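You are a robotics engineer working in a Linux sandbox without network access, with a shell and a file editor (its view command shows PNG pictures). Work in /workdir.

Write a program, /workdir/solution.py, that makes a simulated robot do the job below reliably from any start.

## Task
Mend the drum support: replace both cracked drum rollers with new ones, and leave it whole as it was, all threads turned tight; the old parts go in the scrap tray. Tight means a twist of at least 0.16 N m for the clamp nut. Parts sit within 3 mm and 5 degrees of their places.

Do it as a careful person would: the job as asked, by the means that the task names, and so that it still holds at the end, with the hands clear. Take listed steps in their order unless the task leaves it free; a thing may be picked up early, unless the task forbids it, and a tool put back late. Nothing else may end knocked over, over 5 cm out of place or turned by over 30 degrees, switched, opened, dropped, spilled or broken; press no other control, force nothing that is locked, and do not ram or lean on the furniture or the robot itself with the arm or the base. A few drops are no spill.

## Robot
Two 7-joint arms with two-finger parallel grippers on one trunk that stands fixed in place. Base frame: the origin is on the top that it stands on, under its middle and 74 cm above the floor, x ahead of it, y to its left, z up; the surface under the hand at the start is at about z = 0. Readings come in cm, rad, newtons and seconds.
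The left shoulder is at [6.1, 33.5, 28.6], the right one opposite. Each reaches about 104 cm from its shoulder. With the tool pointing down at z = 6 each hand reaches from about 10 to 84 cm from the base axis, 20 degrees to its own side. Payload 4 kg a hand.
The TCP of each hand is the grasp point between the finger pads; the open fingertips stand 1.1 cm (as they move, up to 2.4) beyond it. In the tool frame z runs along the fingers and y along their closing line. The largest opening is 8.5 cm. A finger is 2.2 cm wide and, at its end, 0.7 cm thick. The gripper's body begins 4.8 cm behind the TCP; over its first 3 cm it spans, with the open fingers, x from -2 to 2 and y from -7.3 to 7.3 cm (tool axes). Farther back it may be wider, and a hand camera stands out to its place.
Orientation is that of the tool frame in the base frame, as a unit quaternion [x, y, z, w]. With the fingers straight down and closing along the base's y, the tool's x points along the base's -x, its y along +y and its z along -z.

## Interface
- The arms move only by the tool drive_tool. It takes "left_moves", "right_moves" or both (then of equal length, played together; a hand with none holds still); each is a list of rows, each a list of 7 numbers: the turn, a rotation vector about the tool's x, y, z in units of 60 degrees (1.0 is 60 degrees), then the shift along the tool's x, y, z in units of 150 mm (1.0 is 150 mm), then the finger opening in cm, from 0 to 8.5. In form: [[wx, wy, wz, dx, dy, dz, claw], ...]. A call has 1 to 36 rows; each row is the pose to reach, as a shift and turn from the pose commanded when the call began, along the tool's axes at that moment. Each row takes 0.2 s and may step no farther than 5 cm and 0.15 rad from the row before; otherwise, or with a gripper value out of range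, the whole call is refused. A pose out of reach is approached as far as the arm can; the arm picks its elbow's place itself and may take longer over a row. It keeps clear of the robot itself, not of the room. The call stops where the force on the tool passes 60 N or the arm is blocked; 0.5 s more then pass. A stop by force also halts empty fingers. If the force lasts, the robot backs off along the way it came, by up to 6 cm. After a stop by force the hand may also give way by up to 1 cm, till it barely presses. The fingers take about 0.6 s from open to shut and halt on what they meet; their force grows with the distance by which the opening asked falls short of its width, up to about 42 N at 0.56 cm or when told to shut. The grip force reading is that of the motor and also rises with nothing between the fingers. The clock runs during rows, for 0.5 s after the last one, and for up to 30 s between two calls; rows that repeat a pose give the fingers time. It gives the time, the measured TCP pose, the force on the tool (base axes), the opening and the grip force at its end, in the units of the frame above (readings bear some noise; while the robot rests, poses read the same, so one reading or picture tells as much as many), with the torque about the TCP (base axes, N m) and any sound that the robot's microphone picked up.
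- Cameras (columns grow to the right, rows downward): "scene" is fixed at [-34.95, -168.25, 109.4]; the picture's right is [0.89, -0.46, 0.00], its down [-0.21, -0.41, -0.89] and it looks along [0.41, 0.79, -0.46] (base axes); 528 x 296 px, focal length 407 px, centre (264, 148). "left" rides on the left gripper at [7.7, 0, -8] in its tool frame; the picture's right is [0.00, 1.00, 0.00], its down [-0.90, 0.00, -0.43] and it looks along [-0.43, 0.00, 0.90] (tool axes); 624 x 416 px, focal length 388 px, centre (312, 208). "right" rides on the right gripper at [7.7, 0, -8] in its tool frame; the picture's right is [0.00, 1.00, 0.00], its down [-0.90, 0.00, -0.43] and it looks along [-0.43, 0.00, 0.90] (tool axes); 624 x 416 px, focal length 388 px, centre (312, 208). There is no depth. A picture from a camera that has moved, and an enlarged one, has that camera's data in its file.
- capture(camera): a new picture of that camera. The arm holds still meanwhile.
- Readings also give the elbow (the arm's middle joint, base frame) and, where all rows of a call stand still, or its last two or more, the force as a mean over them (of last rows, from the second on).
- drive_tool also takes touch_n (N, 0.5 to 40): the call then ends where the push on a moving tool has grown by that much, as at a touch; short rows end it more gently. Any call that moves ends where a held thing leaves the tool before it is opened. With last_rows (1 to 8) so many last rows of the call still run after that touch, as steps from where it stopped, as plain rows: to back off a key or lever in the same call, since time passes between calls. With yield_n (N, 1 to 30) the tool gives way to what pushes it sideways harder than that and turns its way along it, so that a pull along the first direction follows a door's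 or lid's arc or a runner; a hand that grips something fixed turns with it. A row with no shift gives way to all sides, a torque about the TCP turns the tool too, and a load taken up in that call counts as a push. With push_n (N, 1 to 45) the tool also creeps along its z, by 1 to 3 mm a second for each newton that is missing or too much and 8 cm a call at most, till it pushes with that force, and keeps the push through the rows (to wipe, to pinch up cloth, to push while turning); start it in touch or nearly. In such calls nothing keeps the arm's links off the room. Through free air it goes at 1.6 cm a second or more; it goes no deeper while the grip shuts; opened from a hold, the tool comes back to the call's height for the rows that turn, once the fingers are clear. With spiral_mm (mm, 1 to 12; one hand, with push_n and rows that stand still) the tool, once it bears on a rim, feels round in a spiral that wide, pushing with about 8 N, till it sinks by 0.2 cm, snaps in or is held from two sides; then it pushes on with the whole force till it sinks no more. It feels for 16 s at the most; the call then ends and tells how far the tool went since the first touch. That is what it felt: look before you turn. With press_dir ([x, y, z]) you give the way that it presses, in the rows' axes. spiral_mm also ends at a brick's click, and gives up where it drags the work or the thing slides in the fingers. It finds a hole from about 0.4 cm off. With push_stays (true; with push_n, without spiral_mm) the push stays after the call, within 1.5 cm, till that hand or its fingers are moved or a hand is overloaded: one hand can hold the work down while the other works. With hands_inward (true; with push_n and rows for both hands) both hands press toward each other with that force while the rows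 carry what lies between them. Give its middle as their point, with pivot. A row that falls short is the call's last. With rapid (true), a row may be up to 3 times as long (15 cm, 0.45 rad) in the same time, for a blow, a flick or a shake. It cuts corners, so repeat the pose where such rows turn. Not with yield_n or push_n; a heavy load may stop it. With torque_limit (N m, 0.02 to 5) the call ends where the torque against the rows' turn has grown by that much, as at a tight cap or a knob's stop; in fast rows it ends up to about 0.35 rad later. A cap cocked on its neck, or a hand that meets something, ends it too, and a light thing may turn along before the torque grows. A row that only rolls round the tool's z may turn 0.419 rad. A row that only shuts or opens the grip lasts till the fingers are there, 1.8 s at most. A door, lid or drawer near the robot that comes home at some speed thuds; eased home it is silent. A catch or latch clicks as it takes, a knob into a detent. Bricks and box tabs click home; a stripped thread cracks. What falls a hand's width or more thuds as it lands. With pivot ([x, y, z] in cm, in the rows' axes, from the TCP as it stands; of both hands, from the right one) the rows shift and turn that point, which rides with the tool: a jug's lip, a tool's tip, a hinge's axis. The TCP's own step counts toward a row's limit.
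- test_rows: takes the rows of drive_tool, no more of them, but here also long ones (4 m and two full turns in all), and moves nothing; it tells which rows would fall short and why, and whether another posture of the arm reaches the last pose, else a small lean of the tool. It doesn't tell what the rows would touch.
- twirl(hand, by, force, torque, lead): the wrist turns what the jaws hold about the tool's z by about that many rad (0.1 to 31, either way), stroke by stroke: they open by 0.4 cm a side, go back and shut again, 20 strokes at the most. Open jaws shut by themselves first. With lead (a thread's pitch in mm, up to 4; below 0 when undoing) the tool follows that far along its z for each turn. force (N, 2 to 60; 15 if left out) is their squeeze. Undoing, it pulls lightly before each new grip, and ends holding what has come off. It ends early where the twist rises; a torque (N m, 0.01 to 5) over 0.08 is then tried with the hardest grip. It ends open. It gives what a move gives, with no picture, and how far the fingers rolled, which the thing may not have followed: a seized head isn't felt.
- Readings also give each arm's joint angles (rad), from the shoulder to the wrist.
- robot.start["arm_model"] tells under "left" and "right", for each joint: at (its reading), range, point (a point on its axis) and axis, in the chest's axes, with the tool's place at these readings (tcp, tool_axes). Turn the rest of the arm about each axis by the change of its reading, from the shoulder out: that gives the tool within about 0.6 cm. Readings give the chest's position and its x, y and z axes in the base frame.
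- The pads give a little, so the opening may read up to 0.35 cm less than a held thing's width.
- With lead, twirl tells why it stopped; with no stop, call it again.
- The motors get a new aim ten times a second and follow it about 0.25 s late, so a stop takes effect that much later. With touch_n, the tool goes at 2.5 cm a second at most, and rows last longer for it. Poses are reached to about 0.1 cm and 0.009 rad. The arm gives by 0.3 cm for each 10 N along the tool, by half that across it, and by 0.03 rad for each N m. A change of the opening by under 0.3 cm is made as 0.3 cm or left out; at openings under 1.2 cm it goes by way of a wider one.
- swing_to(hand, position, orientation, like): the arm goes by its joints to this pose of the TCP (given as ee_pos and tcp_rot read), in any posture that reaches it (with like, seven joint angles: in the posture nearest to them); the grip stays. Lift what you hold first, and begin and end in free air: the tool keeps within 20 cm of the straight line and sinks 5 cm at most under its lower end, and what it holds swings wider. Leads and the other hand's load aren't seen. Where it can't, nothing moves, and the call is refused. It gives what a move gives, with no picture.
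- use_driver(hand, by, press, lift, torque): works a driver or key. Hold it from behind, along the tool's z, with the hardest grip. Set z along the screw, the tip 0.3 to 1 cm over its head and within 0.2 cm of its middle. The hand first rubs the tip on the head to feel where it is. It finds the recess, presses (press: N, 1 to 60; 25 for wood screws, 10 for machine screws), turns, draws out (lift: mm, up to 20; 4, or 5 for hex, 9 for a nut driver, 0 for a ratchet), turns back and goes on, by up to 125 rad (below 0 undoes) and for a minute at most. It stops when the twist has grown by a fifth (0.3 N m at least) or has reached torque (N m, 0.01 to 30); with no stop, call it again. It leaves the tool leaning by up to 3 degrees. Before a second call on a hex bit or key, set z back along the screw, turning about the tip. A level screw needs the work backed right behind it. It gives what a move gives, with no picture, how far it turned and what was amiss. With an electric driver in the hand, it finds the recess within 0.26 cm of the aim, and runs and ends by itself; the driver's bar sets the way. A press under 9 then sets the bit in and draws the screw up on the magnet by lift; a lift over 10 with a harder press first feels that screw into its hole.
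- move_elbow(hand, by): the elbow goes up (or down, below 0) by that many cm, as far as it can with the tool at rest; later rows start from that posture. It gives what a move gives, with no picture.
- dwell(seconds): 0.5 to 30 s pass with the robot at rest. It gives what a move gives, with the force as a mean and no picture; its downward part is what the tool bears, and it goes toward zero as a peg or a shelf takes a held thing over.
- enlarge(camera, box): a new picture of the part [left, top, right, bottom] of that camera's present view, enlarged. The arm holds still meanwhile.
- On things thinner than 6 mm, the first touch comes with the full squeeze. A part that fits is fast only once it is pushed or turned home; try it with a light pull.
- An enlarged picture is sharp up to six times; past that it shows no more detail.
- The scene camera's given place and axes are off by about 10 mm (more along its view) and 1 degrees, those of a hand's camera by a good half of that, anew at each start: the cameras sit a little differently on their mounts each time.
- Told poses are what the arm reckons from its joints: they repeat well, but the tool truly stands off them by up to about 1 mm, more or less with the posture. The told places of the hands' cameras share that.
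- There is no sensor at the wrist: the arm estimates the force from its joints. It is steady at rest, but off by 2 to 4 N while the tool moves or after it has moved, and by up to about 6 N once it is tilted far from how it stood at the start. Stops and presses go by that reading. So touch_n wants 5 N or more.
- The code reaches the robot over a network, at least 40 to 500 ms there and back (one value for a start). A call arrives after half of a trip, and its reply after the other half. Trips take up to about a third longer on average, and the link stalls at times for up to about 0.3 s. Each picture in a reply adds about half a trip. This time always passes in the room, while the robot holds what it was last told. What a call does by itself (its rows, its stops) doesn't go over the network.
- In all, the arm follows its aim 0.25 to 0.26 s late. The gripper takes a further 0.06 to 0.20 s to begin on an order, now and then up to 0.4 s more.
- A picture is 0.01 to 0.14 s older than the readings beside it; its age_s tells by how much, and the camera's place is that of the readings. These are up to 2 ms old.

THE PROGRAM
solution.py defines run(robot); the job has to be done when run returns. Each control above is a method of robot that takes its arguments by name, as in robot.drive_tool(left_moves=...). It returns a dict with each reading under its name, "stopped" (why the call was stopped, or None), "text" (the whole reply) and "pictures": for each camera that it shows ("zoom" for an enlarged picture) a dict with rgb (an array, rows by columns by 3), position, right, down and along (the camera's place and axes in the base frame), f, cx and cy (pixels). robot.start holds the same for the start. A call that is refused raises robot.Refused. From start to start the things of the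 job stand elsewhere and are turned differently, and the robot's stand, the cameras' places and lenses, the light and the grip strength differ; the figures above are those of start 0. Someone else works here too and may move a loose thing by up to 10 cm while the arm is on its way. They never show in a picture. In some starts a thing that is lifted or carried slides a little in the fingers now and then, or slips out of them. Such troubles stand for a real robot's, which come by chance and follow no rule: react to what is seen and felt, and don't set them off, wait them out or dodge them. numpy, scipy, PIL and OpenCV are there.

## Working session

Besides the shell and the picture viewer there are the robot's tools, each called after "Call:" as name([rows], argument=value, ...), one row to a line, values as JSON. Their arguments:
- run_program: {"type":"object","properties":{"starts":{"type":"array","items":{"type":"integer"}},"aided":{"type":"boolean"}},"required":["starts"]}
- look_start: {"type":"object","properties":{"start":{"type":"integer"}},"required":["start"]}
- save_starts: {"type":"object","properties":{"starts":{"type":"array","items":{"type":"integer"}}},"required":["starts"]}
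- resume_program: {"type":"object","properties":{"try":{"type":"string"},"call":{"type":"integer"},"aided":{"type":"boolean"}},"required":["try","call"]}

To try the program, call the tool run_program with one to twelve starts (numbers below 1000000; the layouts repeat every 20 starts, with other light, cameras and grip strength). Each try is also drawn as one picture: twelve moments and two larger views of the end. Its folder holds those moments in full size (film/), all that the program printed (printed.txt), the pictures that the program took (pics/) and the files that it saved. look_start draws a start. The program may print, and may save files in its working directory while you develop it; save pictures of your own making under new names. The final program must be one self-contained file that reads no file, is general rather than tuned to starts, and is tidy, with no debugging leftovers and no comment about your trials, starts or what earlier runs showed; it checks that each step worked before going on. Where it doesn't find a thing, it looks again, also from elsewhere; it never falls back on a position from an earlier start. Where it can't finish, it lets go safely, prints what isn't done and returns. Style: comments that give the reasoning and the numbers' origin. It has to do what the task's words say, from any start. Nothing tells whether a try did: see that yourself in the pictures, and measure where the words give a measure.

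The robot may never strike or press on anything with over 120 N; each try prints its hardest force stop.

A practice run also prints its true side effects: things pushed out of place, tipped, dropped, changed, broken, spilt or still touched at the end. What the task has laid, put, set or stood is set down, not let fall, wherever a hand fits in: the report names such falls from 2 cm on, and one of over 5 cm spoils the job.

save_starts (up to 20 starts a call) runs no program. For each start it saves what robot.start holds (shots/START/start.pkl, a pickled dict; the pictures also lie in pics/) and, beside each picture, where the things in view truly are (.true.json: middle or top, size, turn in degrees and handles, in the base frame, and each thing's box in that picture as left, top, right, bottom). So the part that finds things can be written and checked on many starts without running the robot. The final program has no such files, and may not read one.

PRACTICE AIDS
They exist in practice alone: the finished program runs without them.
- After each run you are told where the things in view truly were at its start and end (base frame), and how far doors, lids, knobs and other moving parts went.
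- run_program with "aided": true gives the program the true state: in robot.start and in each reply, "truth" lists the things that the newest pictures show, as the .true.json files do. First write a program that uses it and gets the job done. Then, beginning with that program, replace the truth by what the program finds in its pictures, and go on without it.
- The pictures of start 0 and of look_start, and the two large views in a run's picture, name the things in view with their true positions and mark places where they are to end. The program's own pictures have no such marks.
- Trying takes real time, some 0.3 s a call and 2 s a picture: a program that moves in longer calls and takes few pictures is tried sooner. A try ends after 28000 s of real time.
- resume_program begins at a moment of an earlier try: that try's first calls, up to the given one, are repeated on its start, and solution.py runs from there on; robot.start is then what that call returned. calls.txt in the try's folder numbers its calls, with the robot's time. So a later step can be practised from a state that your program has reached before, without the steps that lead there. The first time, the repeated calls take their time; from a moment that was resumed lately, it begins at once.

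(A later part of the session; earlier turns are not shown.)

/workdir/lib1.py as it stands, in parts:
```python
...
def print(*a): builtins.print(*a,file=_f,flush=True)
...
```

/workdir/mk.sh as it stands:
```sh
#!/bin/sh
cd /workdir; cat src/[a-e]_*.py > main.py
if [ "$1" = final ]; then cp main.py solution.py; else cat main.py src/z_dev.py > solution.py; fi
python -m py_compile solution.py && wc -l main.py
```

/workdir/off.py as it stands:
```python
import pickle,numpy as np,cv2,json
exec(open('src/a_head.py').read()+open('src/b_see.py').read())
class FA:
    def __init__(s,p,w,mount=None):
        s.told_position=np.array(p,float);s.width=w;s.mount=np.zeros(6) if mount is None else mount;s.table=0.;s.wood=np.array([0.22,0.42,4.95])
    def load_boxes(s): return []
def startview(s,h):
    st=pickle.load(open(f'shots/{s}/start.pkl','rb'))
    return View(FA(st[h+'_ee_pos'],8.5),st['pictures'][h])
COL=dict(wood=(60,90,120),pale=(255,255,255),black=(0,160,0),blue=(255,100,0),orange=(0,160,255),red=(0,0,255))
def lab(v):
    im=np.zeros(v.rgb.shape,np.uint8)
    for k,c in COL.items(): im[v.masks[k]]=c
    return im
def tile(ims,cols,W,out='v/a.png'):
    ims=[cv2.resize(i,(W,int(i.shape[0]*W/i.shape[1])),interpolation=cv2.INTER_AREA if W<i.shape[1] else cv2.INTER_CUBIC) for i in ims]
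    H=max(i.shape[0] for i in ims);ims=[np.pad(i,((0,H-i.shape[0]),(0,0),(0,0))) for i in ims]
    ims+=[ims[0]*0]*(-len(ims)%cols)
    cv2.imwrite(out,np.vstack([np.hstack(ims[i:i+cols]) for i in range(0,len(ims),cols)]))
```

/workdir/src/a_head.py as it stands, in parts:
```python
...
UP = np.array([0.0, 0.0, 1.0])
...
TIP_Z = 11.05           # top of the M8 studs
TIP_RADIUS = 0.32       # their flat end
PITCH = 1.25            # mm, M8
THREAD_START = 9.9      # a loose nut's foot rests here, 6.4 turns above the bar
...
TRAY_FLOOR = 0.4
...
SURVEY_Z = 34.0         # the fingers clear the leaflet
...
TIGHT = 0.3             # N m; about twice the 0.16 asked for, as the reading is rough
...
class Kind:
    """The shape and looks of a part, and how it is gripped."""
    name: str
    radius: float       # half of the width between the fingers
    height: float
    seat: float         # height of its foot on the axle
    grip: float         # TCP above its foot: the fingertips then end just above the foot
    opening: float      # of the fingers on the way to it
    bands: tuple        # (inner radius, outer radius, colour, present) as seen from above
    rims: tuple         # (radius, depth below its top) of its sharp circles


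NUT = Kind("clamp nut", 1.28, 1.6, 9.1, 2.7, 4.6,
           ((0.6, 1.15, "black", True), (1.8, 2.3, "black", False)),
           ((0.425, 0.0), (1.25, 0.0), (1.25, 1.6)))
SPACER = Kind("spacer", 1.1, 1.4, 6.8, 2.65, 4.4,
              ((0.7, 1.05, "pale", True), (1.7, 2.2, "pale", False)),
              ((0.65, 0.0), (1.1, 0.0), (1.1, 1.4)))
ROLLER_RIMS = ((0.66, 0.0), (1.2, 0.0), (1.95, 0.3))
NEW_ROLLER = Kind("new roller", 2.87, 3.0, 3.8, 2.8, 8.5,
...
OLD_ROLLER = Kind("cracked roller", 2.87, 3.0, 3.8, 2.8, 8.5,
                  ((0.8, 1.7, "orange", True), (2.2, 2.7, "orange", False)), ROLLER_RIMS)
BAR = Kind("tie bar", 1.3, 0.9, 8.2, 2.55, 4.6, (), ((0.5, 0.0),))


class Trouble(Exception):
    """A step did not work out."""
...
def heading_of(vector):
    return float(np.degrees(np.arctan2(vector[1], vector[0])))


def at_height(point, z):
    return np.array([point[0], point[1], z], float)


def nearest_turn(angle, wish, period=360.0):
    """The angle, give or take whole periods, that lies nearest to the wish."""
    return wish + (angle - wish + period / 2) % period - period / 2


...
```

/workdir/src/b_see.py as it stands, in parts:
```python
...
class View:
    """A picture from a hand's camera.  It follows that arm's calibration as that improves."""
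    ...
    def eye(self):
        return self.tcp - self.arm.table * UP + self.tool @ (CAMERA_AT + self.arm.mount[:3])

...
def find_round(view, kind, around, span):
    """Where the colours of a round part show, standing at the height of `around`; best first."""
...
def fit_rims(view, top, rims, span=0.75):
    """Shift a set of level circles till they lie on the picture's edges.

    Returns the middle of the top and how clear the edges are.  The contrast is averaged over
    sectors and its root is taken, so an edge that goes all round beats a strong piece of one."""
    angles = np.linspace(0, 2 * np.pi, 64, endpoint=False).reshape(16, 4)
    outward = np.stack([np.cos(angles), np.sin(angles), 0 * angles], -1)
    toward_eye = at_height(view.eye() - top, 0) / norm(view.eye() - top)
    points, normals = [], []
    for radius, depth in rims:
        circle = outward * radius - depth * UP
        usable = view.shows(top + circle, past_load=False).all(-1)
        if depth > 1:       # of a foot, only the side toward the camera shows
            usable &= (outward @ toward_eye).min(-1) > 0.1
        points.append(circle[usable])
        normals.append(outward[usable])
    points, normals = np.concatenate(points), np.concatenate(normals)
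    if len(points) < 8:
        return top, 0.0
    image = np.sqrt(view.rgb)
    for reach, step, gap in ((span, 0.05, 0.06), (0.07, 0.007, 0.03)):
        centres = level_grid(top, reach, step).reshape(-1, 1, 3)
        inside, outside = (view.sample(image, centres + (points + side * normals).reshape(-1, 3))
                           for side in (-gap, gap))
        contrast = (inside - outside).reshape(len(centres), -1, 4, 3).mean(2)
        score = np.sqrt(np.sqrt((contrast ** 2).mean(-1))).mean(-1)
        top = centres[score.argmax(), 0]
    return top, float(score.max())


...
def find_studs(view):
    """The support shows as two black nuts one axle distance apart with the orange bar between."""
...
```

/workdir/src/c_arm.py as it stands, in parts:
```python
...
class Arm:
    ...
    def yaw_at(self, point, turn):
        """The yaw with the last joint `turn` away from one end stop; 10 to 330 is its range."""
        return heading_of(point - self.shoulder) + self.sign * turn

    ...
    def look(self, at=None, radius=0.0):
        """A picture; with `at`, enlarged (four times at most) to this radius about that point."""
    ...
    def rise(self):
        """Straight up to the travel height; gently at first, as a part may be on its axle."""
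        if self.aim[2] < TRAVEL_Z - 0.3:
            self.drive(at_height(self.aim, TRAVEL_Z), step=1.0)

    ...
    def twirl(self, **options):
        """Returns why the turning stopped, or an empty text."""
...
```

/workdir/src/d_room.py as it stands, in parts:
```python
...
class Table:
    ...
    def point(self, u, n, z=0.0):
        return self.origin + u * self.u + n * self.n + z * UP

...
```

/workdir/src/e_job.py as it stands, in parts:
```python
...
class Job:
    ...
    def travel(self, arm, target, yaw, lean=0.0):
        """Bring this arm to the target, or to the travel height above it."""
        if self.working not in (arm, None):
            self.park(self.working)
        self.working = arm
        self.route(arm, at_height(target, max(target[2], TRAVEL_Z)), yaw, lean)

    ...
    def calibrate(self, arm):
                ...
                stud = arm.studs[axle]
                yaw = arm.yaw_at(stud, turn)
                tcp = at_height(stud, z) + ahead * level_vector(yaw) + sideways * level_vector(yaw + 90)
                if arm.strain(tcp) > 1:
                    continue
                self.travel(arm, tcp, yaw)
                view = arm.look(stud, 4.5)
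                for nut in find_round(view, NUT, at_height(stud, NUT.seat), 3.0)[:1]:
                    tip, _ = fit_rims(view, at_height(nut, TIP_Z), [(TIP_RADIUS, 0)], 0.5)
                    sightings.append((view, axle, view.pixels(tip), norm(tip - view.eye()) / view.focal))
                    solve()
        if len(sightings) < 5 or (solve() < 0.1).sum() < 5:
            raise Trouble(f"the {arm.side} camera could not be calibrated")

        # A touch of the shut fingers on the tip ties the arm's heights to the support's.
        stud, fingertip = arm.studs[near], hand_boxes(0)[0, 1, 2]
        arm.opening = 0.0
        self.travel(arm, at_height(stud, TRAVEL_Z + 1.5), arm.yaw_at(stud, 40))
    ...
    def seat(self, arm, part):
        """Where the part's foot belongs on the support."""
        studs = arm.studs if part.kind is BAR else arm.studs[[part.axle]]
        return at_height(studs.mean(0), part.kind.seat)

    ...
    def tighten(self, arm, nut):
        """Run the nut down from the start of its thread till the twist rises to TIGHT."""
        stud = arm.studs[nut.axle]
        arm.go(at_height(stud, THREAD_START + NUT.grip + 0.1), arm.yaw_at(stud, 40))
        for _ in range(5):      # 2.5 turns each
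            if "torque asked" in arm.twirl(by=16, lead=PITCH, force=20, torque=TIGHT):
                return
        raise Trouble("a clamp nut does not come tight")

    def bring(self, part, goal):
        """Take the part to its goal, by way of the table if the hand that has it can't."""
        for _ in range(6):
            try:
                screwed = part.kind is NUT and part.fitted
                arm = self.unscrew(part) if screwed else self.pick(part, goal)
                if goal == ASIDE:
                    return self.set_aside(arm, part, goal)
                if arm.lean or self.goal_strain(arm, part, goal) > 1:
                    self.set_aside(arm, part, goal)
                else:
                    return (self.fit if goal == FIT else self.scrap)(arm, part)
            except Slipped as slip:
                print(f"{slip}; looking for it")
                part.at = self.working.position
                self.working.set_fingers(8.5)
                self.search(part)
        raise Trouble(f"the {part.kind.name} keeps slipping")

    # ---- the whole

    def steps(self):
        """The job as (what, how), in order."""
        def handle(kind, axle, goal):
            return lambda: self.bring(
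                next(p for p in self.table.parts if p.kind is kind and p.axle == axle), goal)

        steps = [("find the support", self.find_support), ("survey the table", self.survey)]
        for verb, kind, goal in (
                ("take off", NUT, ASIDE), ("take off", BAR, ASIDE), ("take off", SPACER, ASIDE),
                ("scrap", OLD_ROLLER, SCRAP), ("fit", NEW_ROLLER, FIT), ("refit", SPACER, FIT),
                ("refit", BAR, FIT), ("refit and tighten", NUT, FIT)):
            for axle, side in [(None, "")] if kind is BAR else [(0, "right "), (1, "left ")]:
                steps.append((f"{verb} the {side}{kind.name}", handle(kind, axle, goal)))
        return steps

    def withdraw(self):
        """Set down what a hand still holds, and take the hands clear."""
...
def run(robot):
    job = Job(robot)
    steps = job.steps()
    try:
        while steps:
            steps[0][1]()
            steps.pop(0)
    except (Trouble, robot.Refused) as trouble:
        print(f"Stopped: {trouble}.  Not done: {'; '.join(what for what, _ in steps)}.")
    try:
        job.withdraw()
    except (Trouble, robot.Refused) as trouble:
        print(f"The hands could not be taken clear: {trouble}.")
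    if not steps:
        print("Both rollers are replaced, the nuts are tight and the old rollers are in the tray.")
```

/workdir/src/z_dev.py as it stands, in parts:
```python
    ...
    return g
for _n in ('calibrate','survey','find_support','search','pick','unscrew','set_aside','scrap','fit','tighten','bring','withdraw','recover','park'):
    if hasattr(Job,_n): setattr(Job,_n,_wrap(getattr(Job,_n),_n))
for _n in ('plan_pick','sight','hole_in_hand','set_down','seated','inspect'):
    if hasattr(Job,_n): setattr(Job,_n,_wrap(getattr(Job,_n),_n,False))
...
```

View /workdir/runs/010_start0/film.png

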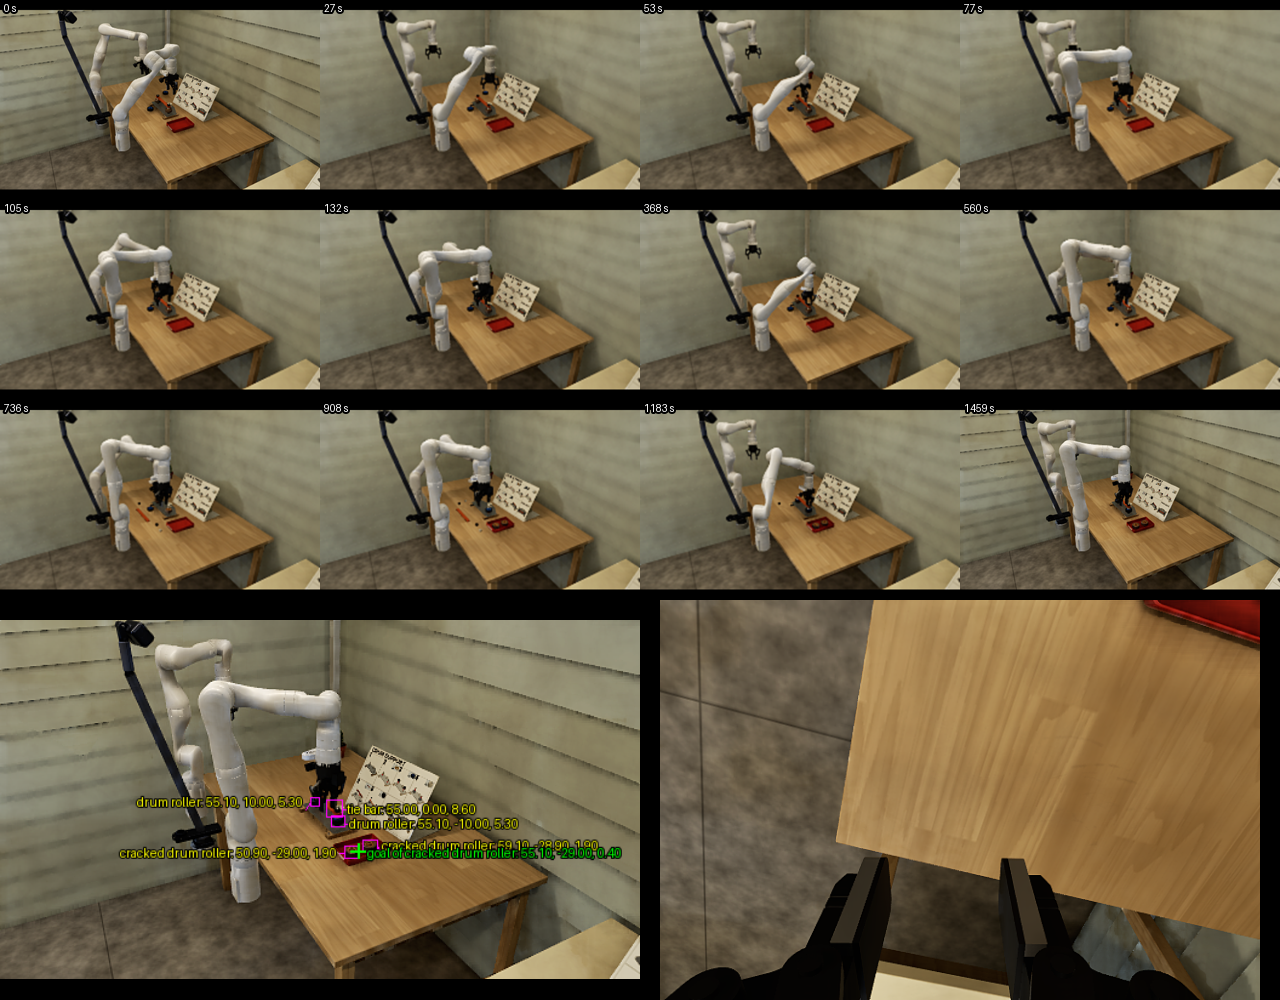

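```bash
cd /workdir && ls -la --time-style=full-iso runs/010_start0 | cut -c30-; cat > lg.sh <<'E'
#!/bin/sh
# compact view of a run's log
sed 's/ J \[[^]]*\]//; s/{.touch_n.: 6.0} /T /' runs/$1*/log.txt | grep -v "drive .  t .*w [0-9.]* $" | grep -v "> park" | cut -c1-${2:-200}
E
chmod +x lg.sh; ./lg.sh 010 230 | sed -n '/bring  cracked roller0/,$p' | grep -v "^ *> \(pick\|fit\|scrap\)" | head -150
```

```text
 4096 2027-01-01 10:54:12.457468960 +0000 .
 4096 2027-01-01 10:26:31.553408256 +0000 ..
 6803 1970-01-01 00:00:00.000000000 +0000 calls.txt
 4096 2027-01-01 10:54:12.429468959 +0000 film
53709 1970-01-01 00:00:00.000000000 +0000 film.png
69414 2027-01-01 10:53:34.453467571 +0000 log.pkl
43763 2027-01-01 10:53:34.447733940 +0000 log.txt
 4096 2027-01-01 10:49:49.356053477 +0000 pics
   83 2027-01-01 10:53:34.447733940 +0000 printed.txt
54317 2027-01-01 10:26:31.560980852 +0000 solution.py
> bring  cracked roller0@[54.94, -10.01, 3.8] scrap
  = plan_pick  cracked roller0@[54.94, -10.01, 3.8] scrap -> (right,[54.98, -10.05, 6.6],-19.37,0)
  #163 drive r T t 768.8 p [55.07, -10.05, 6.59] F [0.1, 1.0, 0.1] w 8.5 
  #167 V38 cracked roller[55.0, -29.0, 13.7]t0 scrap tray[55.0, -29.0, 1.5]t0
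  = find_slab (V38) red [54.95, -29.01, 0.0] -> ([54.95, -29.01, 0.0],0.00,0.64)
   #169 drive r T t 785.9 p [50.85, -29.1, 3.19] F [0.6, -1.1, 3.0] w 5.77 ['TOUCH']
   #170 drive r T t 787.0 p [50.85, -29.08, 3.2] F [1.9, 2.3, 1.3] w 5.77 ['TOUCH']
  = set_down  right [50.75, -29.01, 0.4] -29.26 -> True
> bring  cracked roller1@[54.97, 9.99, 3.8] scrap
  = plan_pick  cracked roller1@[54.97, 9.99, 3.8] scrap -> (right,[55.08, 9.91, 6.6],-3.45,0)
  #175 drive r T t 800.4 p [55.1, 9.87, 6.7] F [1.5, -0.1, 1.2] w 8.5 
  #179 V39 cracked roller[55.0, -28.8, 13.5]t1 cracked roller[50.8, -29.0, 1.9]t0 scrap tray[55.0, -29.0, 1.5]t0
  = find_slab (V39) red [54.95, -29.01, 0.0] -> ([54.95, -29.01, 0.0],0.00,0.44)
   #181 drive r T t 819.2 p [59.12, -29.03, 3.36] F [-0.6, 2.0, 2.3] w 5.81 ['TOUCH']
   #182 drive r T t 820.3 p [59.11, -29.03, 3.36] F [-0.7, 1.6, 1.9] w 5.81 ['TOUCH']
  = set_down  right [59.15, -29.01, 0.4] -30.16 -> True
> bring  new roller0@[45.09, 5.02, 0.0] fit
  = plan_pick  new roller0@[45.09, 5.02, 0.0] fit -> (right,[45.09, 5.02, 2.8],9.66,0)
  #187 V40 roller[44.9, 5.1, 1.5]t0
   = fit_rims V40 [44.79, 5.17, 3.0] -> ([44.88, 5.12, 3.0],1.11)
  = sight  V40 new roller0@[44.88, 5.12, 0.0] 13 -> True
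  #189 drive r T t 837.0 p [44.91, 5.24, 2.92] F [0.9, 0.8, 1.4] w 8.46 
   #193 V41 roller[55.1, -10.1, 13.5]t0 thrust washer[55.0, -10.0, 3.7]t0
   = fit_rims V41 [55.05, -10.07, 15.06] 1.00 -> ([55.02, -10.04, 15.06],1.11)
  = hole_in_hand  right -> [-0.08, 0.07, 0.09]
  #195 drive r T t 850.4 p [55.06, -10.05, 6.68] F [0.3, 1.8, 2.7] w 5.77 ['TOUCH']
  #196 drive r T t 851.6 p [55.07, -10.07, 6.68] F [1.0, 1.2, 2.8] w 5.77 ['TOUCH']
> bring  new roller1@[72.61, 27.74, 0.0] fit
  = plan_pick  new roller1@[72.61, 27.74, 0.0] fit -> (left,[72.61, 27.74, 2.8],40.05,0)
  #203 V42 roller[72.4, 27.6, 1.5]t0
   = fit_rims V42 [72.46, 27.58, 3.0] -> ([72.48, 27.56, 3.0],1.05)
  = sight  V42 new roller1@[72.48, 27.56, 0.0] 13 -> True
  #205 drive l T t 872.8 p [72.45, 27.43, 2.93] F [-0.4, -0.3, -0.3] w 8.5 
  = plan_pick  new roller1@[72.48, 27.56, 0.0] fit -> (left,[72.48, 27.56, 2.8],39.88,0)
  #210 V43
   = fit_rims V43 [72.93, 20.21, 3.0] -> ([72.88, 20.24, 3.0],1.16)
  = sight  V43 new roller1@[72.88, 20.24, 0.0] 13 -> True
  = plan_pick  new roller1@[72.88, 20.24, 0.0] fit -> (left,[72.88, 20.24, 2.8],33.77,0)
  #214 V44 roller[72.8, 20.4, 1.5]t0
   = fit_rims V44 [72.88, 20.39, 3.0] -> ([72.81, 20.34, 3.0],1.02)
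  = sight  V44 new roller1@[72.81, 20.34, 0.0] 13 -> True
  #216 drive l T t 894.0 p [72.77, 20.3, 2.95] F [-0.9, 1.0, -0.4] w 8.5 
   #221 V45 thrust washer[55.0, 10.0, 3.7]t0 roller[54.9, 10.0, 13.6]t1
   = fit_rims V45 [54.92, 10.07, 15.12] 1.00 -> ([55.0, 10.17, 15.12],0.93)
  = hole_in_hand  left -> [0.18, 0.12, 0.11]
  #223 drive l T t 908.1 p [54.79, 9.92, 10.77] F [-0.6, 1.7, -1.5] w 5.81 ['TOUCH']
  #224 drive l T t 909.2 p [54.77, 9.91, 10.8] F [-1.8, 0.5, 0.8] w 5.81 ['TOUCH']
  #225 drive l {'push_n': 10, 'spiral_mm': 4} t 914.4 p [54.94, 9.96, 6.69] F [-1.3, 1.1, -0.1] w 5.81 ['the left tool went since the first touch: [0.12, 0.07, -4.08]', 'stopped in row 2 (left hand): it sank and bears again, or is
> bring  spacer0@[37.97, -27.5, 0.0] fit
  = plan_pick  spacer0@[37.97, -27.5, 0.0] fit -> (right,[37.97, -27.5, 2.65],-34.34,0)
  #230 V46 spacer[38.0, -27.5, 0.7]t0
   = fit_rims V46 [38.12, -27.65, 1.4] -> ([37.91, -27.51, 1.4],1.43)
  = sight  V46 spacer0@[37.91, -27.51, 0.0] 13 -> True
  #232 drive r T t 934.9 p [37.99, -27.47, 2.63] F [-0.5, 2.6, 3.6] w 4.45 
   #236 V47 roller[55.0, -10.0, 5.3]t0 spacer[55.2, -10.0, 13.1]t1
   = fit_rims V47 [55.15, -10.03, 13.75] 1.00 -> ([55.17, -9.99, 13.75],1.29)
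  = hole_in_hand  right -> [-0.01, 0.04, -1.21]
  #238 drive r T t 946.8 p [55.08, -10.04, 9.41] F [-0.9, 1.3, 2.3] w 2.03 ['TOUCH']
  #239 drive r T t 948.0 p [55.08, -10.04, 9.41] F [0.2, 1.0, 2.4] w 2.03 ['TOUCH']
> bring  spacer1@[47.99, 22.41, 0.0] fit
  = plan_pick  spacer1@[47.99, 22.41, 0.0] fit -> (left,[47.99, 22.41, 2.65],50.17,0)
  #245 V48 spacer[48.1, 22.4, 0.7]t0
   = fit_rims V48 [48.29, 22.56, 1.4] -> ([48.1, 22.43, 1.4],1.34)
  = sight  V48 spacer1@[48.1, 22.43, 0.0] 13 -> True
  #247 drive l T t 969.1 p [48.1, 22.44, 2.72] F [-1.9, 1.3, -0.6] w 4.41 
   #251 V49 spacer[55.0, 10.0, 13.1]t0 roller[55.0, 10.0, 5.3]t0
   = fit_rims V49 [54.96, 10.05, 13.78] 1.00 -> ([54.93, 10.06, 13.78],1.19)
  = hole_in_hand  left -> [-0.04, 0.0, -1.24]
  #253 drive l T t 982.3 p [55.01, 10.05, 9.51] F [-0.5, 1.2, 0.9] w 2.11 ['TOUCH']
  #254 drive l T t 983.5 p [54.99, 10.04, 9.51] F [-0.7, 1.1, 1.4] w 2.11 ['TOUCH']
> bring  tie barNone@[35.38, 0.48, 0.0] fit
  = plan_pick  tie barNone@[35.38, 0.48, 0.0] fit -> (right,[35.39, 3.48, 2.55],-90.08,0)
  #260 V50 tie bar[35.4, 0.4, 0.5]t0
   = find_slab (V50) orange [35.38, 0.48, 0.0] -> ([35.38, 0.23, 0.0],90.00,0.88)
   = fit_rims V50 [35.38, -9.77, 0.9] -> ([35.33, -9.61, 0.9],1.39)
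   = fit_rims V50 [35.38, 10.23, 0.9] -> ([35.31, 10.2, 0.9],1.31)
  = sight  V50 tie barNone@[35.32, 0.3, 0.0] 13 -> True
  #262 drive r T t 1005.6 p [35.38, 3.2, 2.55] F [0.6, 1.7, 2.7] w 4.64 
   #267 V51 tie bar[55.1, -0.2, 12.9]t0
   = fit_rims V51 [55.02, -10.18, 13.4] 1.00 -> ([54.97, -10.07, 13.4],1.67)
  = hole_in_hand  right -> [-0.09, -7.02, -1.64]
  #269 drive r T t 1019.1 p [55.11, -3.14, 13.63] F [1.7, 1.9, 2.9] w 2.61 ['TOUCH']
  #270 drive r T t 1020.3 p [55.12, -3.13, 13.63] F [0.0, 2.5, 2.7] w 2.61 ['TOUCH']
  #271 drive r {'push_n': 10, 'spiral_mm': 4} t 1026.3 p [54.96, -2.9, 10.71] F [1.5, -0.2, 1.2] w 2.61 ['the right tool went since the first touch: [-0.17, 0.24, -2.93]', 'stopped in row 2 (right hand): it sank and bears again, o
> bring  clamp nut0@[38.99, -19.48, 0.0] fit
  = plan_pick  clamp nut0@[38.99, -19.48, 0.0] fit -> (right,[38.99, -19.48, 2.7],-21.92,0)
  #276 V52 nut[39.0, -19.5, 0.8]t0
   = fit_rims V52 [38.99, -19.48, 1.6] -> ([38.96, -19.52, 1.6],0.97)
  = sight  V52 clamp nut0@[38.96, -19.52, 0.0] 13 -> True
  #278 drive r T t 1045.5 p [39.0, -19.5, 2.72] F [-0.5, 1.1, 3.0] w 4.64 
   #282 V53 roller[55.1, -10.0, 5.3]t0 spacer[55.1, -10.0, 7.5]t0 nut[55.1, -10.0, 13.1]t0
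   = fit_rims V53 [55.02, -10.02, 13.88] 1.00 -> ([55.07, -10.01, 13.88],1.25)
  = hole_in_hand  right -> [-0.0, 0.02, -1.12]
  #284 drive r T t 1055.6 p [55.01, -10.04, 12.64] F [0.8, 1.9, 2.3] w 2.42 ['TOUCH']
  #285 drive r T t 1056.7 p [55.01, -10.04, 12.64] F [-0.5, 1.0, 1.4] w 2.42 ['TOUCH']
  > tighten  right clamp nut0@[54.98, -10.05, 9.1]
   #288 twirl r {'by': 16, 'lead': 1.25, 'force': 20, 'torque': 0.3} t 1121.6 p [54.95, -10.01, 12.34] F [2.0, 0.7, 1.3] w 3.71 ['fingers rolled: 16.005', 'strokes: 6']
   #289 twirl r {'by': 16, 'lead': 1.25, 'force': 20, 'torque': 0.3} t 1183.4 p [55.02, -10.01, 12.09] F [0.3, 0.9, 1.1] w 3.59 ['fingers rolled: 15.01', 'strokes: 6']
   #290 twirl r {'by': 16, 'lead': 1.25, 'force': 20, 'torque': 0.3} t 1232.2 p [54.96, -9.99, 12.01] F [0.4, -0.4, 1.3] w 3.59 ['fingers rolled: 6.51', 'strokes: 5', 'stopped: the twist at the wrist rose to the torque asked for']
> bring  clamp nut1@[40.46, 19.93, 0.0] fit
  = plan_pick  clamp nut1@[40.46, 19.93, 0.0] fit -> (left,[40.46, 19.93, 2.7],23.45,0)
  #294 V54 nut[40.5, 19.9, 0.8]t0
   = fit_rims V54 [40.61, 19.93, 1.6] -> ([40.48, 19.86, 1.6],0.93)
  = sight  V54 clamp nut1@[40.48, 19.86, 0.0] 13 -> True
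  #296 drive l T t 1251.4 p [40.4, 19.78, 2.81] F [0.7, 1.6, 0.5] w 4.6 
   #300 V55 spacer[55.0, 10.0, 7.5]t0 roller[55.1, 10.0, 5.3]t0 nut[54.8, 9.8, 13.0]t0
   = fit_rims V55 [54.85, 9.83, 13.84] 1.00 -> ([54.86, 9.84, 13.84],0.94)
  = hole_in_hand  left -> [0.09, 0.06, -1.16]
  #302 drive l T t 1260.7 p [54.79, 9.66, 13.95] F [-1.4, 1.1, -1.2] w 2.42 ['TOUCH']
  #303 drive l T t 1261.8 p [54.77, 9.68, 13.95] F [-1.6, 0.7, -1.1] w 2.42 ['TOUCH']
  #304 drive l {'push_n': 10, 'spiral_mm': 4} t 1267.2 p [54.93, 10.02, 12.74] F [-1.6, 2.0, 0.0] w 2.42 ['the left tool went since the first touch: [0.16, 0.34, -1.21]', 'stopped in row 2 (left hand): it sank and bears again, or 
  > tighten  left clamp nut1@[54.97, 9.98, 9.1]
   #307 twirl l {'by': 16, 'lead': 1.25, 'force': 20, 'torque': 0.3} t 1328.5 p [54.96, 10.0, 12.48] F [0.5, 1.2, -1.3] w 3.71 ['fingers rolled: 13.439', 'strokes: 5']
   #308 twirl l {'by': 16, 'lead': 1.25, 'force': 20, 'torque': 0.3} t 1401.2 p [54.92, 10.1, 12.38] F [1.3, 1.6, 0.5] w 3.59 ['fingers rolled: 15.708', 'strokes: 6']
   #309 twirl l {'by': 16, 'lead': 1.25, 'force': 20, 'torque': 0.3} t 1454.0 p [55.0, 10.07, 12.23] F [-0.3, 1.2, -0.6] w 3.59 ['fingers rolled: 8.552', 'strokes: 5', 'stopped: the twist at the wrist rose to the torque asked for'
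> withdraw 
```

```bash
cd /workdir && cat >> off.py <<'E'
import glob
def load(run):
    d=pickle.load(open(glob.glob(f'runs/{run}*/log.pkl')[0],'rb'))
    return d
def mkview(r,mount=None):
    a=FA(r['tcp'],r['w'],r['mount'] if mount is None else mount);a.table=r['table'];a.wood=r['wood'];a.load_boxes=lambda:r['load']
    pic=dict(r['pic']);pic['rgb']=cv2.imdecode(pic['png'],1)
    v=View(a,pic);v.raw=pic['rgb'][:,:,::-1].copy();v.truth=r['truth'];return v
E
cat > sv.py <<'E'
import sys
from off import *
d=load(sys.argv[1]);ims=[]
for i in eval(sys.argv[2]):
    v=mkview(d['views'][i]);im=v.raw.copy();cv2.putText(im,str(i),(4,24),0,0.8,(0,255,255),2);ims.append(im)
    if len(sys.argv)>5: ims.append(lab(v))
tile(ims,int(sys.argv[3]),int(sys.argv[4]))
E
python sv.py 010 "[11,12,19,30,36,37]" 3 520
```

```text
(no output)
```

View /workdir/v/a.png

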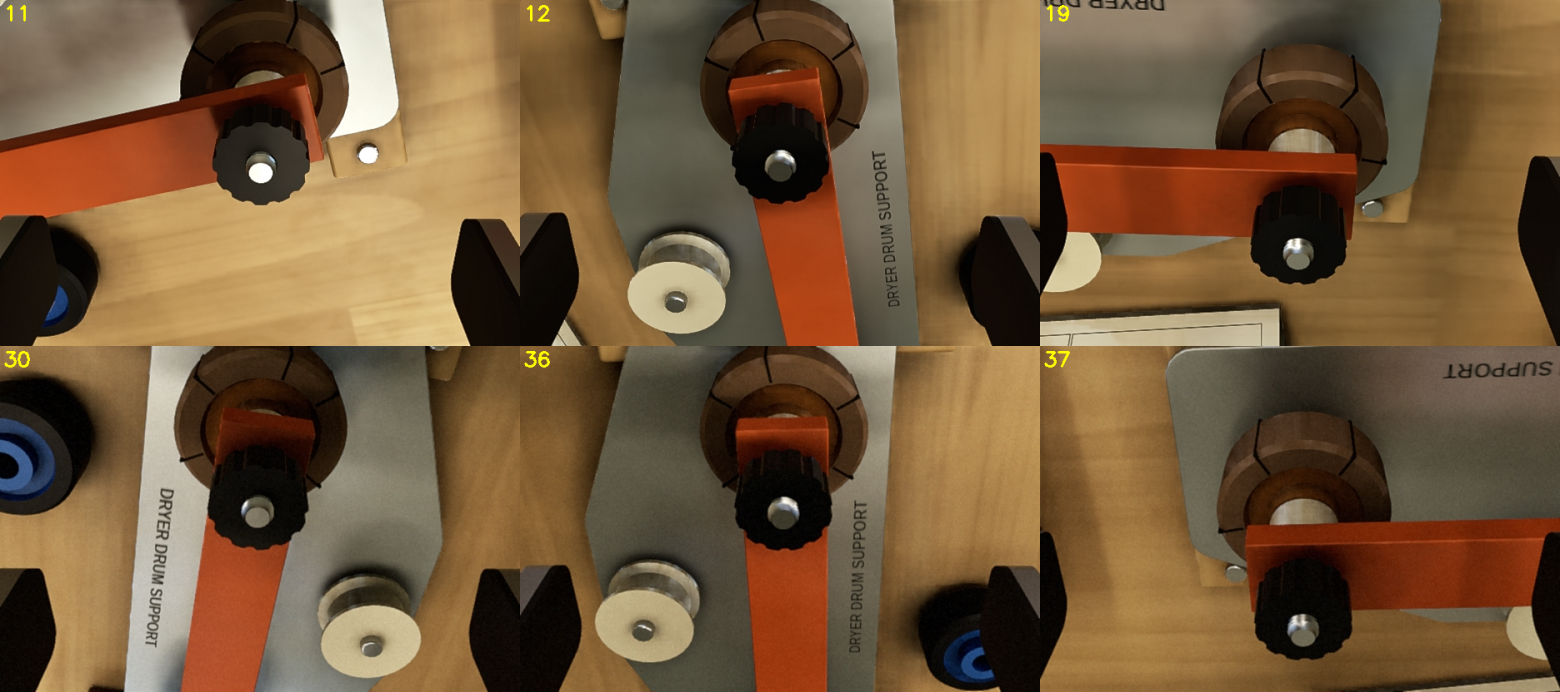

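```bash
cd /workdir && python - <<'E'
s=open('src/a_head.py').read()
s=s.replace('''    rims: tuple         # (radius, depth below its top) of its sharp circles
''','''    rims: tuple         # its sharp circles: (radius, depth below its top, whether all of it shows)
''')
s=s.replace("((0.425, 0.0), (1.25, 0.0), (1.25, 1.6)))","((0.425, 0, True), (1.25, 0, True), (1.25, 1.6, False)))")
s=s.replace("((0.65, 0.0), (1.1, 0.0), (1.1, 1.4)))","((0.65, 0, True), (1.1, 0, True), (1.1, 1.4, False)))")
s=s.replace("((0.66, 0.0), (1.2, 0.0), (1.95, 0.3))","((0.66, 0, True), (1.2, 0, True), (1.95, 0.3, True))")
s=s.replace("(), ((0.5, 0.0),))\n","""(), ((0.5, 0, True),))
# A stud with its nut on: the flat tip, where it leaves the nut, and the nut's top.
STUD_RIMS = ((0.32, 0, True), (0.4, 0.35, False), (1.25, 0.35, True))
""")
s=s.replace("TIP_RADIUS = 0.32       # their flat end\n","")
open('src/a_head.py','w').write(s)
s=open('src/b_see.py').read()
s=s.replace("for radius, depth in rims:","for radius, depth, whole in rims:").replace("        if depth > 1:       # of a foot, only the side toward the camera shows\n","        if not whole:       # of a foot, only the side toward the camera shows\n")
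open('src/b_see.py','w').write(s)
s=open('src/e_job.py').read()
s=s.replace('''                    tip, _ = fit_rims(view, at_height(nut, TIP_Z), [(TIP_RADIUS, 0)], 0.5)
''','''                    tip, _ = fit_rims(view, at_height(nut, TIP_Z), STUD_RIMS, 1.0)
                    tip, _ = fit_rims(view, tip, STUD_RIMS[:1], 0.0)
''')
open('src/e_job.py','w').write(s)
E
cat > t6.py <<'E'
from off import *
import sys
d=load(sys.argv[1]);V=d['views']
fin={s:[v for v in V if v['side']==s][-1]['mount'] for s in('left','right')}
for i,r in enumerate(V[:40]):
    if r['pic']['f']<400 and r['tcp'][2]>25: continue
    v=mkview(r,fin[r['side']]);st=np.array([55,10*np.sign(r['tcp'][1]),TIP_Z])
    n=find_round(v,NUT,at_height(st,NUT.seat),3)
    if not n: print(i,None);continue
    a,c=fit_rims(v,at_height(n[0],TIP_Z),STUD_RIMS,1.0);b,c2=fit_rims(v,a,STUD_RIMS[:1],0.)
    print(i,np.round(n[0]-st,2)[:2],np.round(a-st,2)[:2],round(c,2),np.round(b-st,2)[:2],round(c2,2))
E
python t6.py 010
```

```text
8 [ 0.15 -0.15] [-0.01 -0.06] 1.55 [-0.01 -0.06] 1.53
9 [ 0.3  -0.15] [ 0.03 -0.03] 1.64 [ 0.07 -0.03] 1.68
10 [-0.15 -0.3 ] [-0.02 -0.09] 1.82 [-0.02 -0.09] 2.03
11 [-0.3  0. ] [-0.06 -0.03] 2.02 [-0.06 -0.03] 2.58
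12 [0.15 0.15] [-0.02 -0.01] 1.67 [-0.01 -0.01] 1.62
13 [-0.15 -0.15] [ 0.02 -0.05] 1.92 [ 0.02 -0.05] 2.35
14 [ 0.   -0.15] [-0.07 -0.03] 1.59 [-0.06 -0.02] 1.57
15 [ 0.15 -0.15] [ 0.06 -0.04] 1.39 [ 0.06 -0.03] 1.42
16 [ 0.3  -0.15] [-0.07 -0.04] 1.63 [-0.04 -0.02] 1.67
17 [0.45 0.  ] [ 0.09 -0.02] 1.64 [ 0.09 -0.03] 1.7
18 [ 0.  -0.3] [ 0.01 -0.07] 1.73 [ 0.01 -0.08] 1.87
19 [ 0.6  -0.15] [-0.08 -0.07] 1.61 [-0.06 -0.06] 1.72
26 [0.3 0. ] [ 0.04 -0.02] 1.41 [ 0.07 -0.01] 1.46
27 [0.45 0.  ] [0.12 0.04] 1.35 [0.13 0.04] 1.62
28 [-0.15  0.3 ] [-0.09  0.13] 1.31 [-0.09  0.14] 1.4
29 [0.   0.15] [-0.17  0.01] 1.66 [-0.19  0.02] 2.38
30 [ 0.   -0.45] [-0.11 -0.06] 1.48 [-0.1  -0.08] 1.9
31 [0.15 0.3 ] [0.18 0.23] 1.29 [0.19 0.24] 1.34
32 [-0.3   0.15] [-0.07  0.01] 1.64 [-0.07  0.01] 2.0
33 [0. 0.] [-0.07 -0.06] 1.55 [-0.06 -0.06] 2.2
34 [0.6  0.15] [0.17 0.07] 1.34 [0.17 0.06] 1.61
35 [0.45 0.  ] [0.11 0.04] 1.44 [0.11 0.04] 1.76
36 [0.15 0.3 ] [-0.01  0.16] 1.36 [-0.01  0.16] 1.57
37 [-0.6   0.15] [0.32 0.05] 1.27 [0.32 0.04] 1.71
38 None
39 None
```

```bash
cd /workdir && python - <<'E'
s=open('src/e_job.py').read()
s=s.replace('''                    tip, _ = fit_rims(view, tip, STUD_RIMS[:1], 0.0)
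''','')
s=s.replace('''            if "torque asked" in arm.twirl(by=16, lead=PITCH, force=20, torque=TIGHT):
                return
        raise Trouble("a clamp nut does not come tight")
''','''            if "torque asked" in arm.twirl(by=16, lead=PITCH, force=20, torque=TIGHT):
                break
        else:
            raise Trouble("a clamp nut does not come tight")
        arm.opening = 8.5
        arm.rise()
        if abs(self.proud(arm, nut)) > 0.25:
            raise Trouble("a clamp nut is tight but not down on the bar")

    def proud(self, arm, part):
        """How far the part's top stands above where it belongs.  On its axle it can't move
        sideways, so a shift in the slanting view is a matter of height."""
        top = self.seat(arm, part) + part.kind.height * UP
        view = arm.look(top, part.kind.radius + 2)
        ray = top - view.eye()
        seen, _ = fit_rims(view, top, part.kind.rims, 1.0)
        return -ray[2] * ((seen - top)[:2] @ ray[:2]) / (ray[:2] @ ray[:2])
''')
s=s.replace('''    # ---- the whole
''','''    # ---- the whole

    def look_over(self):
        """From high above: the bar and both nuts are on, and both old rollers are in the tray."""
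        table, arm = self.table, self.arms[0]
        spot = table.point(-14, -8, SURVEY_Z)
        self.travel(arm, spot, nearest_turn(heading_of(table.n), arm.yaw_at(spot, 150)))
        view = arm.look()
        whole = find_studs(view)
        scrap = find_round(view, OLD_ROLLER, at_height(table.tray, TRAY_FLOOR), 9)
''')
s=s.replace('''handle(kind, axle, goal)))
        return steps
''','''handle(kind, axle, goal)))
        return steps + [("look the work over", self.look_over)]
''')
s=s.replace('''    try:
        job.withdraw()
    except (Trouble, robot.Refused) as trouble:
        print(f"The hands could not be taken clear: {trouble}.")
    if not steps:
        print(''','''        try:
            job.withdraw()
        except (Trouble, robot.Refused) as trouble:
            print(f"The hands could not be taken clear: {trouble}.")
    else:
        print(''')
open('src/e_job.py','w').write(s)
s=open('src/z_dev.py').read()
s=s.replace("'seated','inspect'","'proud','inspect'").replace("'recover','park'","'recover','park','look_over'")
open('src/z_dev.py','w').write(s)
E
./mk.sh
```

```text
1056 main.py
```

Call:
run_program(starts=[7,10,12,13,8,2], aided=true)

```text
start 7: the program ran to its end; ended at 960 s after 231 calls; force stops 0; side effects: none; picture: runs/011_start7/film.png
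truly, at the start (base frame, cm): tie bar middle [35.4, 14.1, 8.6], turned -45.0 degrees; drum roller middle [30.8, 4.0, 1.5], turned -98.0 degrees; drum roller middle [13.3, 15.8, 1.5], turned 99.0 degrees; axle spacer middle [42.4, 7.1, 7.5], turned -45.0 degrees; clamp nut middle [28.3, 21.2, 9.9], turned -45.0 degrees; clamp nut middle [42.4, 7.1, 9.9], turned -45.0 degrees; cracked drum roller middle [28.3, 21.2, 5.3], turned -45.0 degrees; cracked drum roller middle [42.4, 7.1, 5.3], turned -45.0 degrees; scrap top [55.9, -6.4, 0.4], turned -45.0 degrees; scrap tray middle [55.9, -6.4, 1.5], turned -45.0 degrees; leaflet middle [44.2, 37.3, 13.3], turned -48.0 degrees
truly, at the end (base frame, cm): tie bar middle [20.8, -1.8, 0.5], turned -45.0 degrees; drum roller middle [24.1, 12.4, 2.9], turned -146.0 degrees; axle spacer middle [14.9, 25.5, 0.7], turned 109.0 degrees; thrust washer middle [42.4, 7.0, 3.7], turned -41.0 degrees; drum roller middle [13.3, 15.8, 1.5], turned 99.0 degrees; axle spacer middle [42.4, -16.4, 0.7], turned -34.0 degrees; clamp nut middle [4.8, 21.1, 0.8], turned -11.0 degrees; clamp nut middle [37.8, -9.6, 0.8], turned 104.0 degrees; cracked drum roller middle [58.8, -3.4, 1.9], turned -173.0 degrees; cracked drum roller middle [52.9, -9.3, 1.9], turned -156.0 degrees; scrap top [56.0, -6.3, 0.4], turned -45.0 degrees; leaflet middle [44.2, 37.3, 13.3], turned -48.0 degrees
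Stopped: the left hand did not get to [10.6 31.8 34. ].  Not done: fit the right new roller; fit the left new roller; refit the right spacer; refit the left spacer; refit the tie bar; refit and tighten the right clamp nut; refit and tighten the left clamp nut; look the work over.

start 10: the program ran to its end; ended at 1449 s after 306 calls; force stops 0; side effects: none; picture: runs/011_start10/film.png
truly, at the start (base frame, cm): tie bar middle [35.4, 7.1, 8.6], turned -45.0 degrees; drum roller middle [25.5, 0.7, 1.5], turned -58.0 degrees; axle spacer middle [28.3, 14.1, 7.5], turned -45.0 degrees; drum roller middle [16.6, 26.2, 1.5], turned -11.0 degrees; axle spacer middle [42.4, 0.0, 7.5], turned -45.0 degrees; clamp nut middle [28.3, 14.1, 9.9], turned -45.0 degrees; clamp nut middle [42.4, 0.0, 9.9], turned -45.0 degrees; cracked drum roller middle [28.3, 14.1, 5.3], turned -45.0 degrees; cracked drum roller middle [42.4, 0.0, 5.3], turned -45.0 degrees; scrap top [55.9, -13.4, 0.4], turned -45.0 degrees; leaflet middle [55.3, 29.6, 13.3], turned -51.0 degrees; scrap tray middle [55.9, -13.4, 1.5], turned -45.0 degrees
truly, at the end (base frame, cm): tie bar middle [35.4, 7.1, 8.6], turned -45.0 degrees; drum roller middle [42.4, 0.0, 5.3], turned -75.0 degrees; axle spacer middle [28.3, 14.2, 7.5], turned -47.0 degrees; drum roller middle [28.3, 14.2, 5.3], turned 175.0 degrees; axle spacer middle [42.4, 0.1, 7.5], turned -21.0 degrees; clamp nut middle [28.3, 14.1, 9.9], turned -47.0 degrees; clamp nut middle [42.4, 0.0, 9.9], turned -41.0 degrees; cracked drum roller middle [59.0, -10.4, 1.9], turned -167.0 degrees; cracked drum roller middle [52.9, -16.3, 1.9], turned -151.0 degrees; scrap top [55.9, -13.4, 0.4], turned -45.0 degrees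; scrap tray middle [55.9, -13.4, 1.5], turned -45.0 degrees; leaflet middle [55.3, 29.6, 13.3], turned -51.0 degrees
the new roller slipped out of the fingers; looking for it
Both rollers are replaced, the nuts are tight and the old rollers are in the tray.

start 12: the program ran to its end; ended at 1245 s after 307 calls; force stops 0; side effects: none; picture: runs/011_start12/film.png
truly, at the start (base frame, cm): tie bar middle [60.0, 0.0, 8.6], turned -90.0 degrees; drum roller middle [71.4, 7.0, 1.5], turned -74.0 degrees; axle spacer middle [60.0, 10.0, 7.5], turned -90.0 degrees; drum roller middle [79.0, 39.1, 1.5], turned 106.0 degrees; axle spacer middle [60.0, -10.0, 7.5], turned -90.0 degrees; clamp nut middle [60.0, 10.0, 9.9], turned -90.0 degrees; clamp nut middle [60.0, -10.0, 9.9], turned -90.0 degrees; cracked drum roller middle [60.0, 10.0, 5.3], turned -90.0 degrees; cracked drum roller middle [60.0, -10.0, 5.3], turned -90.0 degrees; scrap top [60.0, -29.0, 0.4], turned -90.0 degrees
truly, at the end (base frame, cm): tie bar middle [45.1, -0.1, 0.5], turned -90.0 degrees; drum roller middle [60.0, -10.0, 5.3], turned -124.0 degrees; axle spacer middle [60.1, 10.0, 7.5], turned -90.0 degrees; drum roller middle [60.1, 10.0, 5.3], turned 144.0 degrees; axle spacer middle [60.0, -9.9, 7.5], turned -89.0 degrees; clamp nut middle [45.9, 20.0, 0.8], turned 94.0 degrees; clamp nut middle [44.1, -19.6, 0.8], turned -92.0 degrees; cracked drum roller middle [64.2, -28.9, 1.9], turned -111.0 degrees; cracked drum roller middle [55.8, -29.2, 1.9], turned -98.0 degrees; scrap top [60.1, -29.0, 0.4], turned -90.0 degrees
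Stopped: the tie bar could not be gripped.  Not done: refit the tie bar; refit and tighten the right clamp nut; refit and tighten the left clamp nut; look the work over.

start 13: the program ran to its end; ended at 1434 s after 295 calls; force stops 0; side effects: none; picture: runs/011_start13/film.png
truly, at the start (base frame, cm): tie bar middle [60.0, -5.0, 8.6], turned -90.0 degrees; drum roller middle [52.6, -10.0, 1.5], turned -112.0 degrees; drum roller middle [64.3, 29.0, 1.5], turned -69.0 degrees; axle spacer middle [60.0, -15.0, 7.5], turned -90.0 degrees; clamp nut middle [60.0, -15.0, 9.9], turned -90.0 degrees; cracked drum roller middle [60.0, -15.0, 5.3], turned -90.0 degrees; scrap top [60.0, -34.0, 0.4], turned -90.0 degrees; scrap tray middle [60.0, -34.0, 1.5], turned -90.0 degrees
truly, at the end (base frame, cm): tie bar middle [60.0, -4.9, 8.6], turned -90.0 degrees; drum roller middle [59.9, -15.0, 5.3], turned -141.0 degrees; axle spacer middle [60.1, 5.0, 7.5], turned -95.0 degrees; drum roller middle [60.0, 5.0, 5.3], turned -92.0 degrees; axle spacer middle [60.0, -15.0, 7.5], turned -91.0 degrees; clamp nut middle [60.0, 5.0, 9.9], turned 85.0 degrees; clamp nut middle [60.0, -15.0, 9.9], turned -93.0 degrees; cracked drum roller middle [64.3, -33.9, 1.9], turned -106.0 degrees; cracked drum roller middle [55.9, -33.8, 1.9], turned -90.0 degrees; scrap top [60.0, -34.0, 0.4], turned -90.0 degrees; scrap tray middle [60.0, -34.0, 1.5], turned -90.0 degrees
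Both rollers are replaced, the nuts are tight and the old rollers are in the tray.

start 8: the program ran to its end; ended at 1501 s after 307 calls; force stops 0; side effects: none; picture: runs/011_start8/film.png
truly, at the start (base frame, cm): tie bar middle [55.0, 5.0, 8.6], turned -90.0 degrees; drum roller middle [62.7, 25.4, 1.5], turned -32.0 degrees; axle spacer middle [55.0, 15.0, 7.5], turned -90.0 degrees; drum roller middle [66.8, 49.5, 1.5], turned 92.0 degrees; axle spacer middle [55.0, -5.0, 7.5], turned -90.0 degrees; clamp nut middle [55.0, 15.0, 9.9], turned -90.0 degrees; clamp nut middle [55.0, -5.0, 9.9], turned -90.0 degrees; cracked drum roller middle [55.0, 15.0, 5.3], turned -90.0 degrees; cracked drum roller middle [55.0, -5.0, 5.3], turned -90.0 degrees; scrap top [55.0, -24.0, 0.4], turned -90.0 degrees; scrap tray middle [55.0, -24.0, 1.5], turned -90.0 degrees
truly, at the end (base frame, cm): tie bar middle [55.1, 4.9, 8.6], turned -90.0 degrees; drum roller middle [55.0, -5.0, 5.3], turned -62.0 degrees; axle spacer middle [55.0, 15.0, 7.5], turned -89.0 degrees; drum roller middle [55.0, 15.1, 5.3], turned 56.0 degrees; axle spacer middle [55.0, -5.0, 7.5], turned -82.0 degrees; clamp nut middle [55.0, 15.0, 9.9], turned 92.0 degrees; clamp nut middle [55.0, -5.0, 9.9], turned -82.0 degrees; cracked drum roller middle [59.3, -24.1, 1.9], turned -108.0 degrees; cracked drum roller middle [51.0, -24.0, 1.9], turned -110.0 degrees; scrap top [55.1, -24.0, 0.4], turned -90.0 degrees; scrap tray middle [55.1, -24.0, 1.5], turned -90.0 degrees; leaflet middle [83.4, -5.7, 13.3], turned -90.0 degrees
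Both rollers are replaced, the nuts are tight and the old rollers are in the tray.

start 2: the program ran to its end; ended at 1596 s after 314 calls; force stops 0; side effects: none; picture: runs/011_start2/film.png
truly, at the start (base frame, cm): tie bar middle [55.0, -5.0, 8.6], turned -90.0 degrees; drum roller middle [59.2, 19.0, 1.5], turned -138.0 degrees; axle spacer middle [55.0, 5.0, 7.5], turned -90.0 degrees; drum roller middle [58.4, 36.7, 1.5], turned 14.0 degrees; axle spacer middle [55.0, -15.0, 7.5], turned -90.0 degrees; clamp nut middle [55.0, 5.0, 9.9], turned -90.0 degrees; clamp nut middle [55.0, -15.0, 9.9], turned -90.0 degrees; cracked drum roller middle [55.0, 5.0, 5.3], turned -90.0 degrees; cracked drum roller middle [55.0, -15.0, 5.3], turned -90.0 degrees; scrap top [55.0, -34.0, 0.4], turned -90.0 degrees; scrap tray middle [55.0, -34.0, 1.5], turned -90.0 degrees; leaflet middle [76.1, 0.8, 13.3], turned -89.0 degrees
truly, at the end (base frame, cm): tie bar middle [55.1, -5.0, 8.6], turned -90.0 degrees; drum roller middle [55.0, -15.0, 5.3], turned -164.0 degrees; axle spacer middle [55.0, 5.0, 7.5], turned -95.0 degrees; drum roller middle [55.0, 5.0, 5.3], turned -19.0 degrees; axle spacer middle [55.0, -15.0, 7.5], turned -80.0 degrees; clamp nut middle [55.0, 5.0, 9.9], turned 83.0 degrees; clamp nut middle [55.0, -15.0, 9.9], turned -92.0 degrees; cracked drum roller middle [59.2, -34.0, 1.9], turned -109.0 degrees; cracked drum roller middle [50.8, -33.8, 1.9], turned -91.0 degrees; scrap top [55.0, -34.0, 0.4], turned -90.0 degrees; scrap tray middle [55.0, -34.0, 1.5], turned -90.0 degrees; leaflet middle [76.1, 0.8, 13.3], turned -89.0 degrees
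Both rollers are replaced, the nuts are tight and the old rollers are in the tray.
```

```bash
cd /workdir; ls -d --time-style=full-iso -l runs/011*/{solution.py,log.pkl} | cut -c30-
```

```text
4027 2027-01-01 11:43:48.269577724 +0000 runs/011_start10/log.pkl
5668 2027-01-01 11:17:33.082320301 +0000 runs/011_start10/solution.py
0476 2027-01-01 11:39:41.893568719 +0000 runs/011_start12/log.pkl
5668 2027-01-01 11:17:32.581102621 +0000 runs/011_start12/solution.py
7163 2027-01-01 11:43:49.157577756 +0000 runs/011_start13/log.pkl
5668 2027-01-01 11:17:18.067795296 +0000 runs/011_start13/solution.py
5688 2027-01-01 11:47:28.377585769 +0000 runs/011_start2/log.pkl
5668 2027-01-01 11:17:19.077687016 +0000 runs/011_start2/solution.py
9529 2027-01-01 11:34:58.517558362 +0000 runs/011_start7/log.pkl
5668 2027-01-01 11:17:19.074043386 +0000 runs/011_start7/solution.py
1807 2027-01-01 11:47:13.629585230 +0000 runs/011_start8/log.pkl
5668 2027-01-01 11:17:19.185100389 +0000 runs/011_start8/solution.py
```

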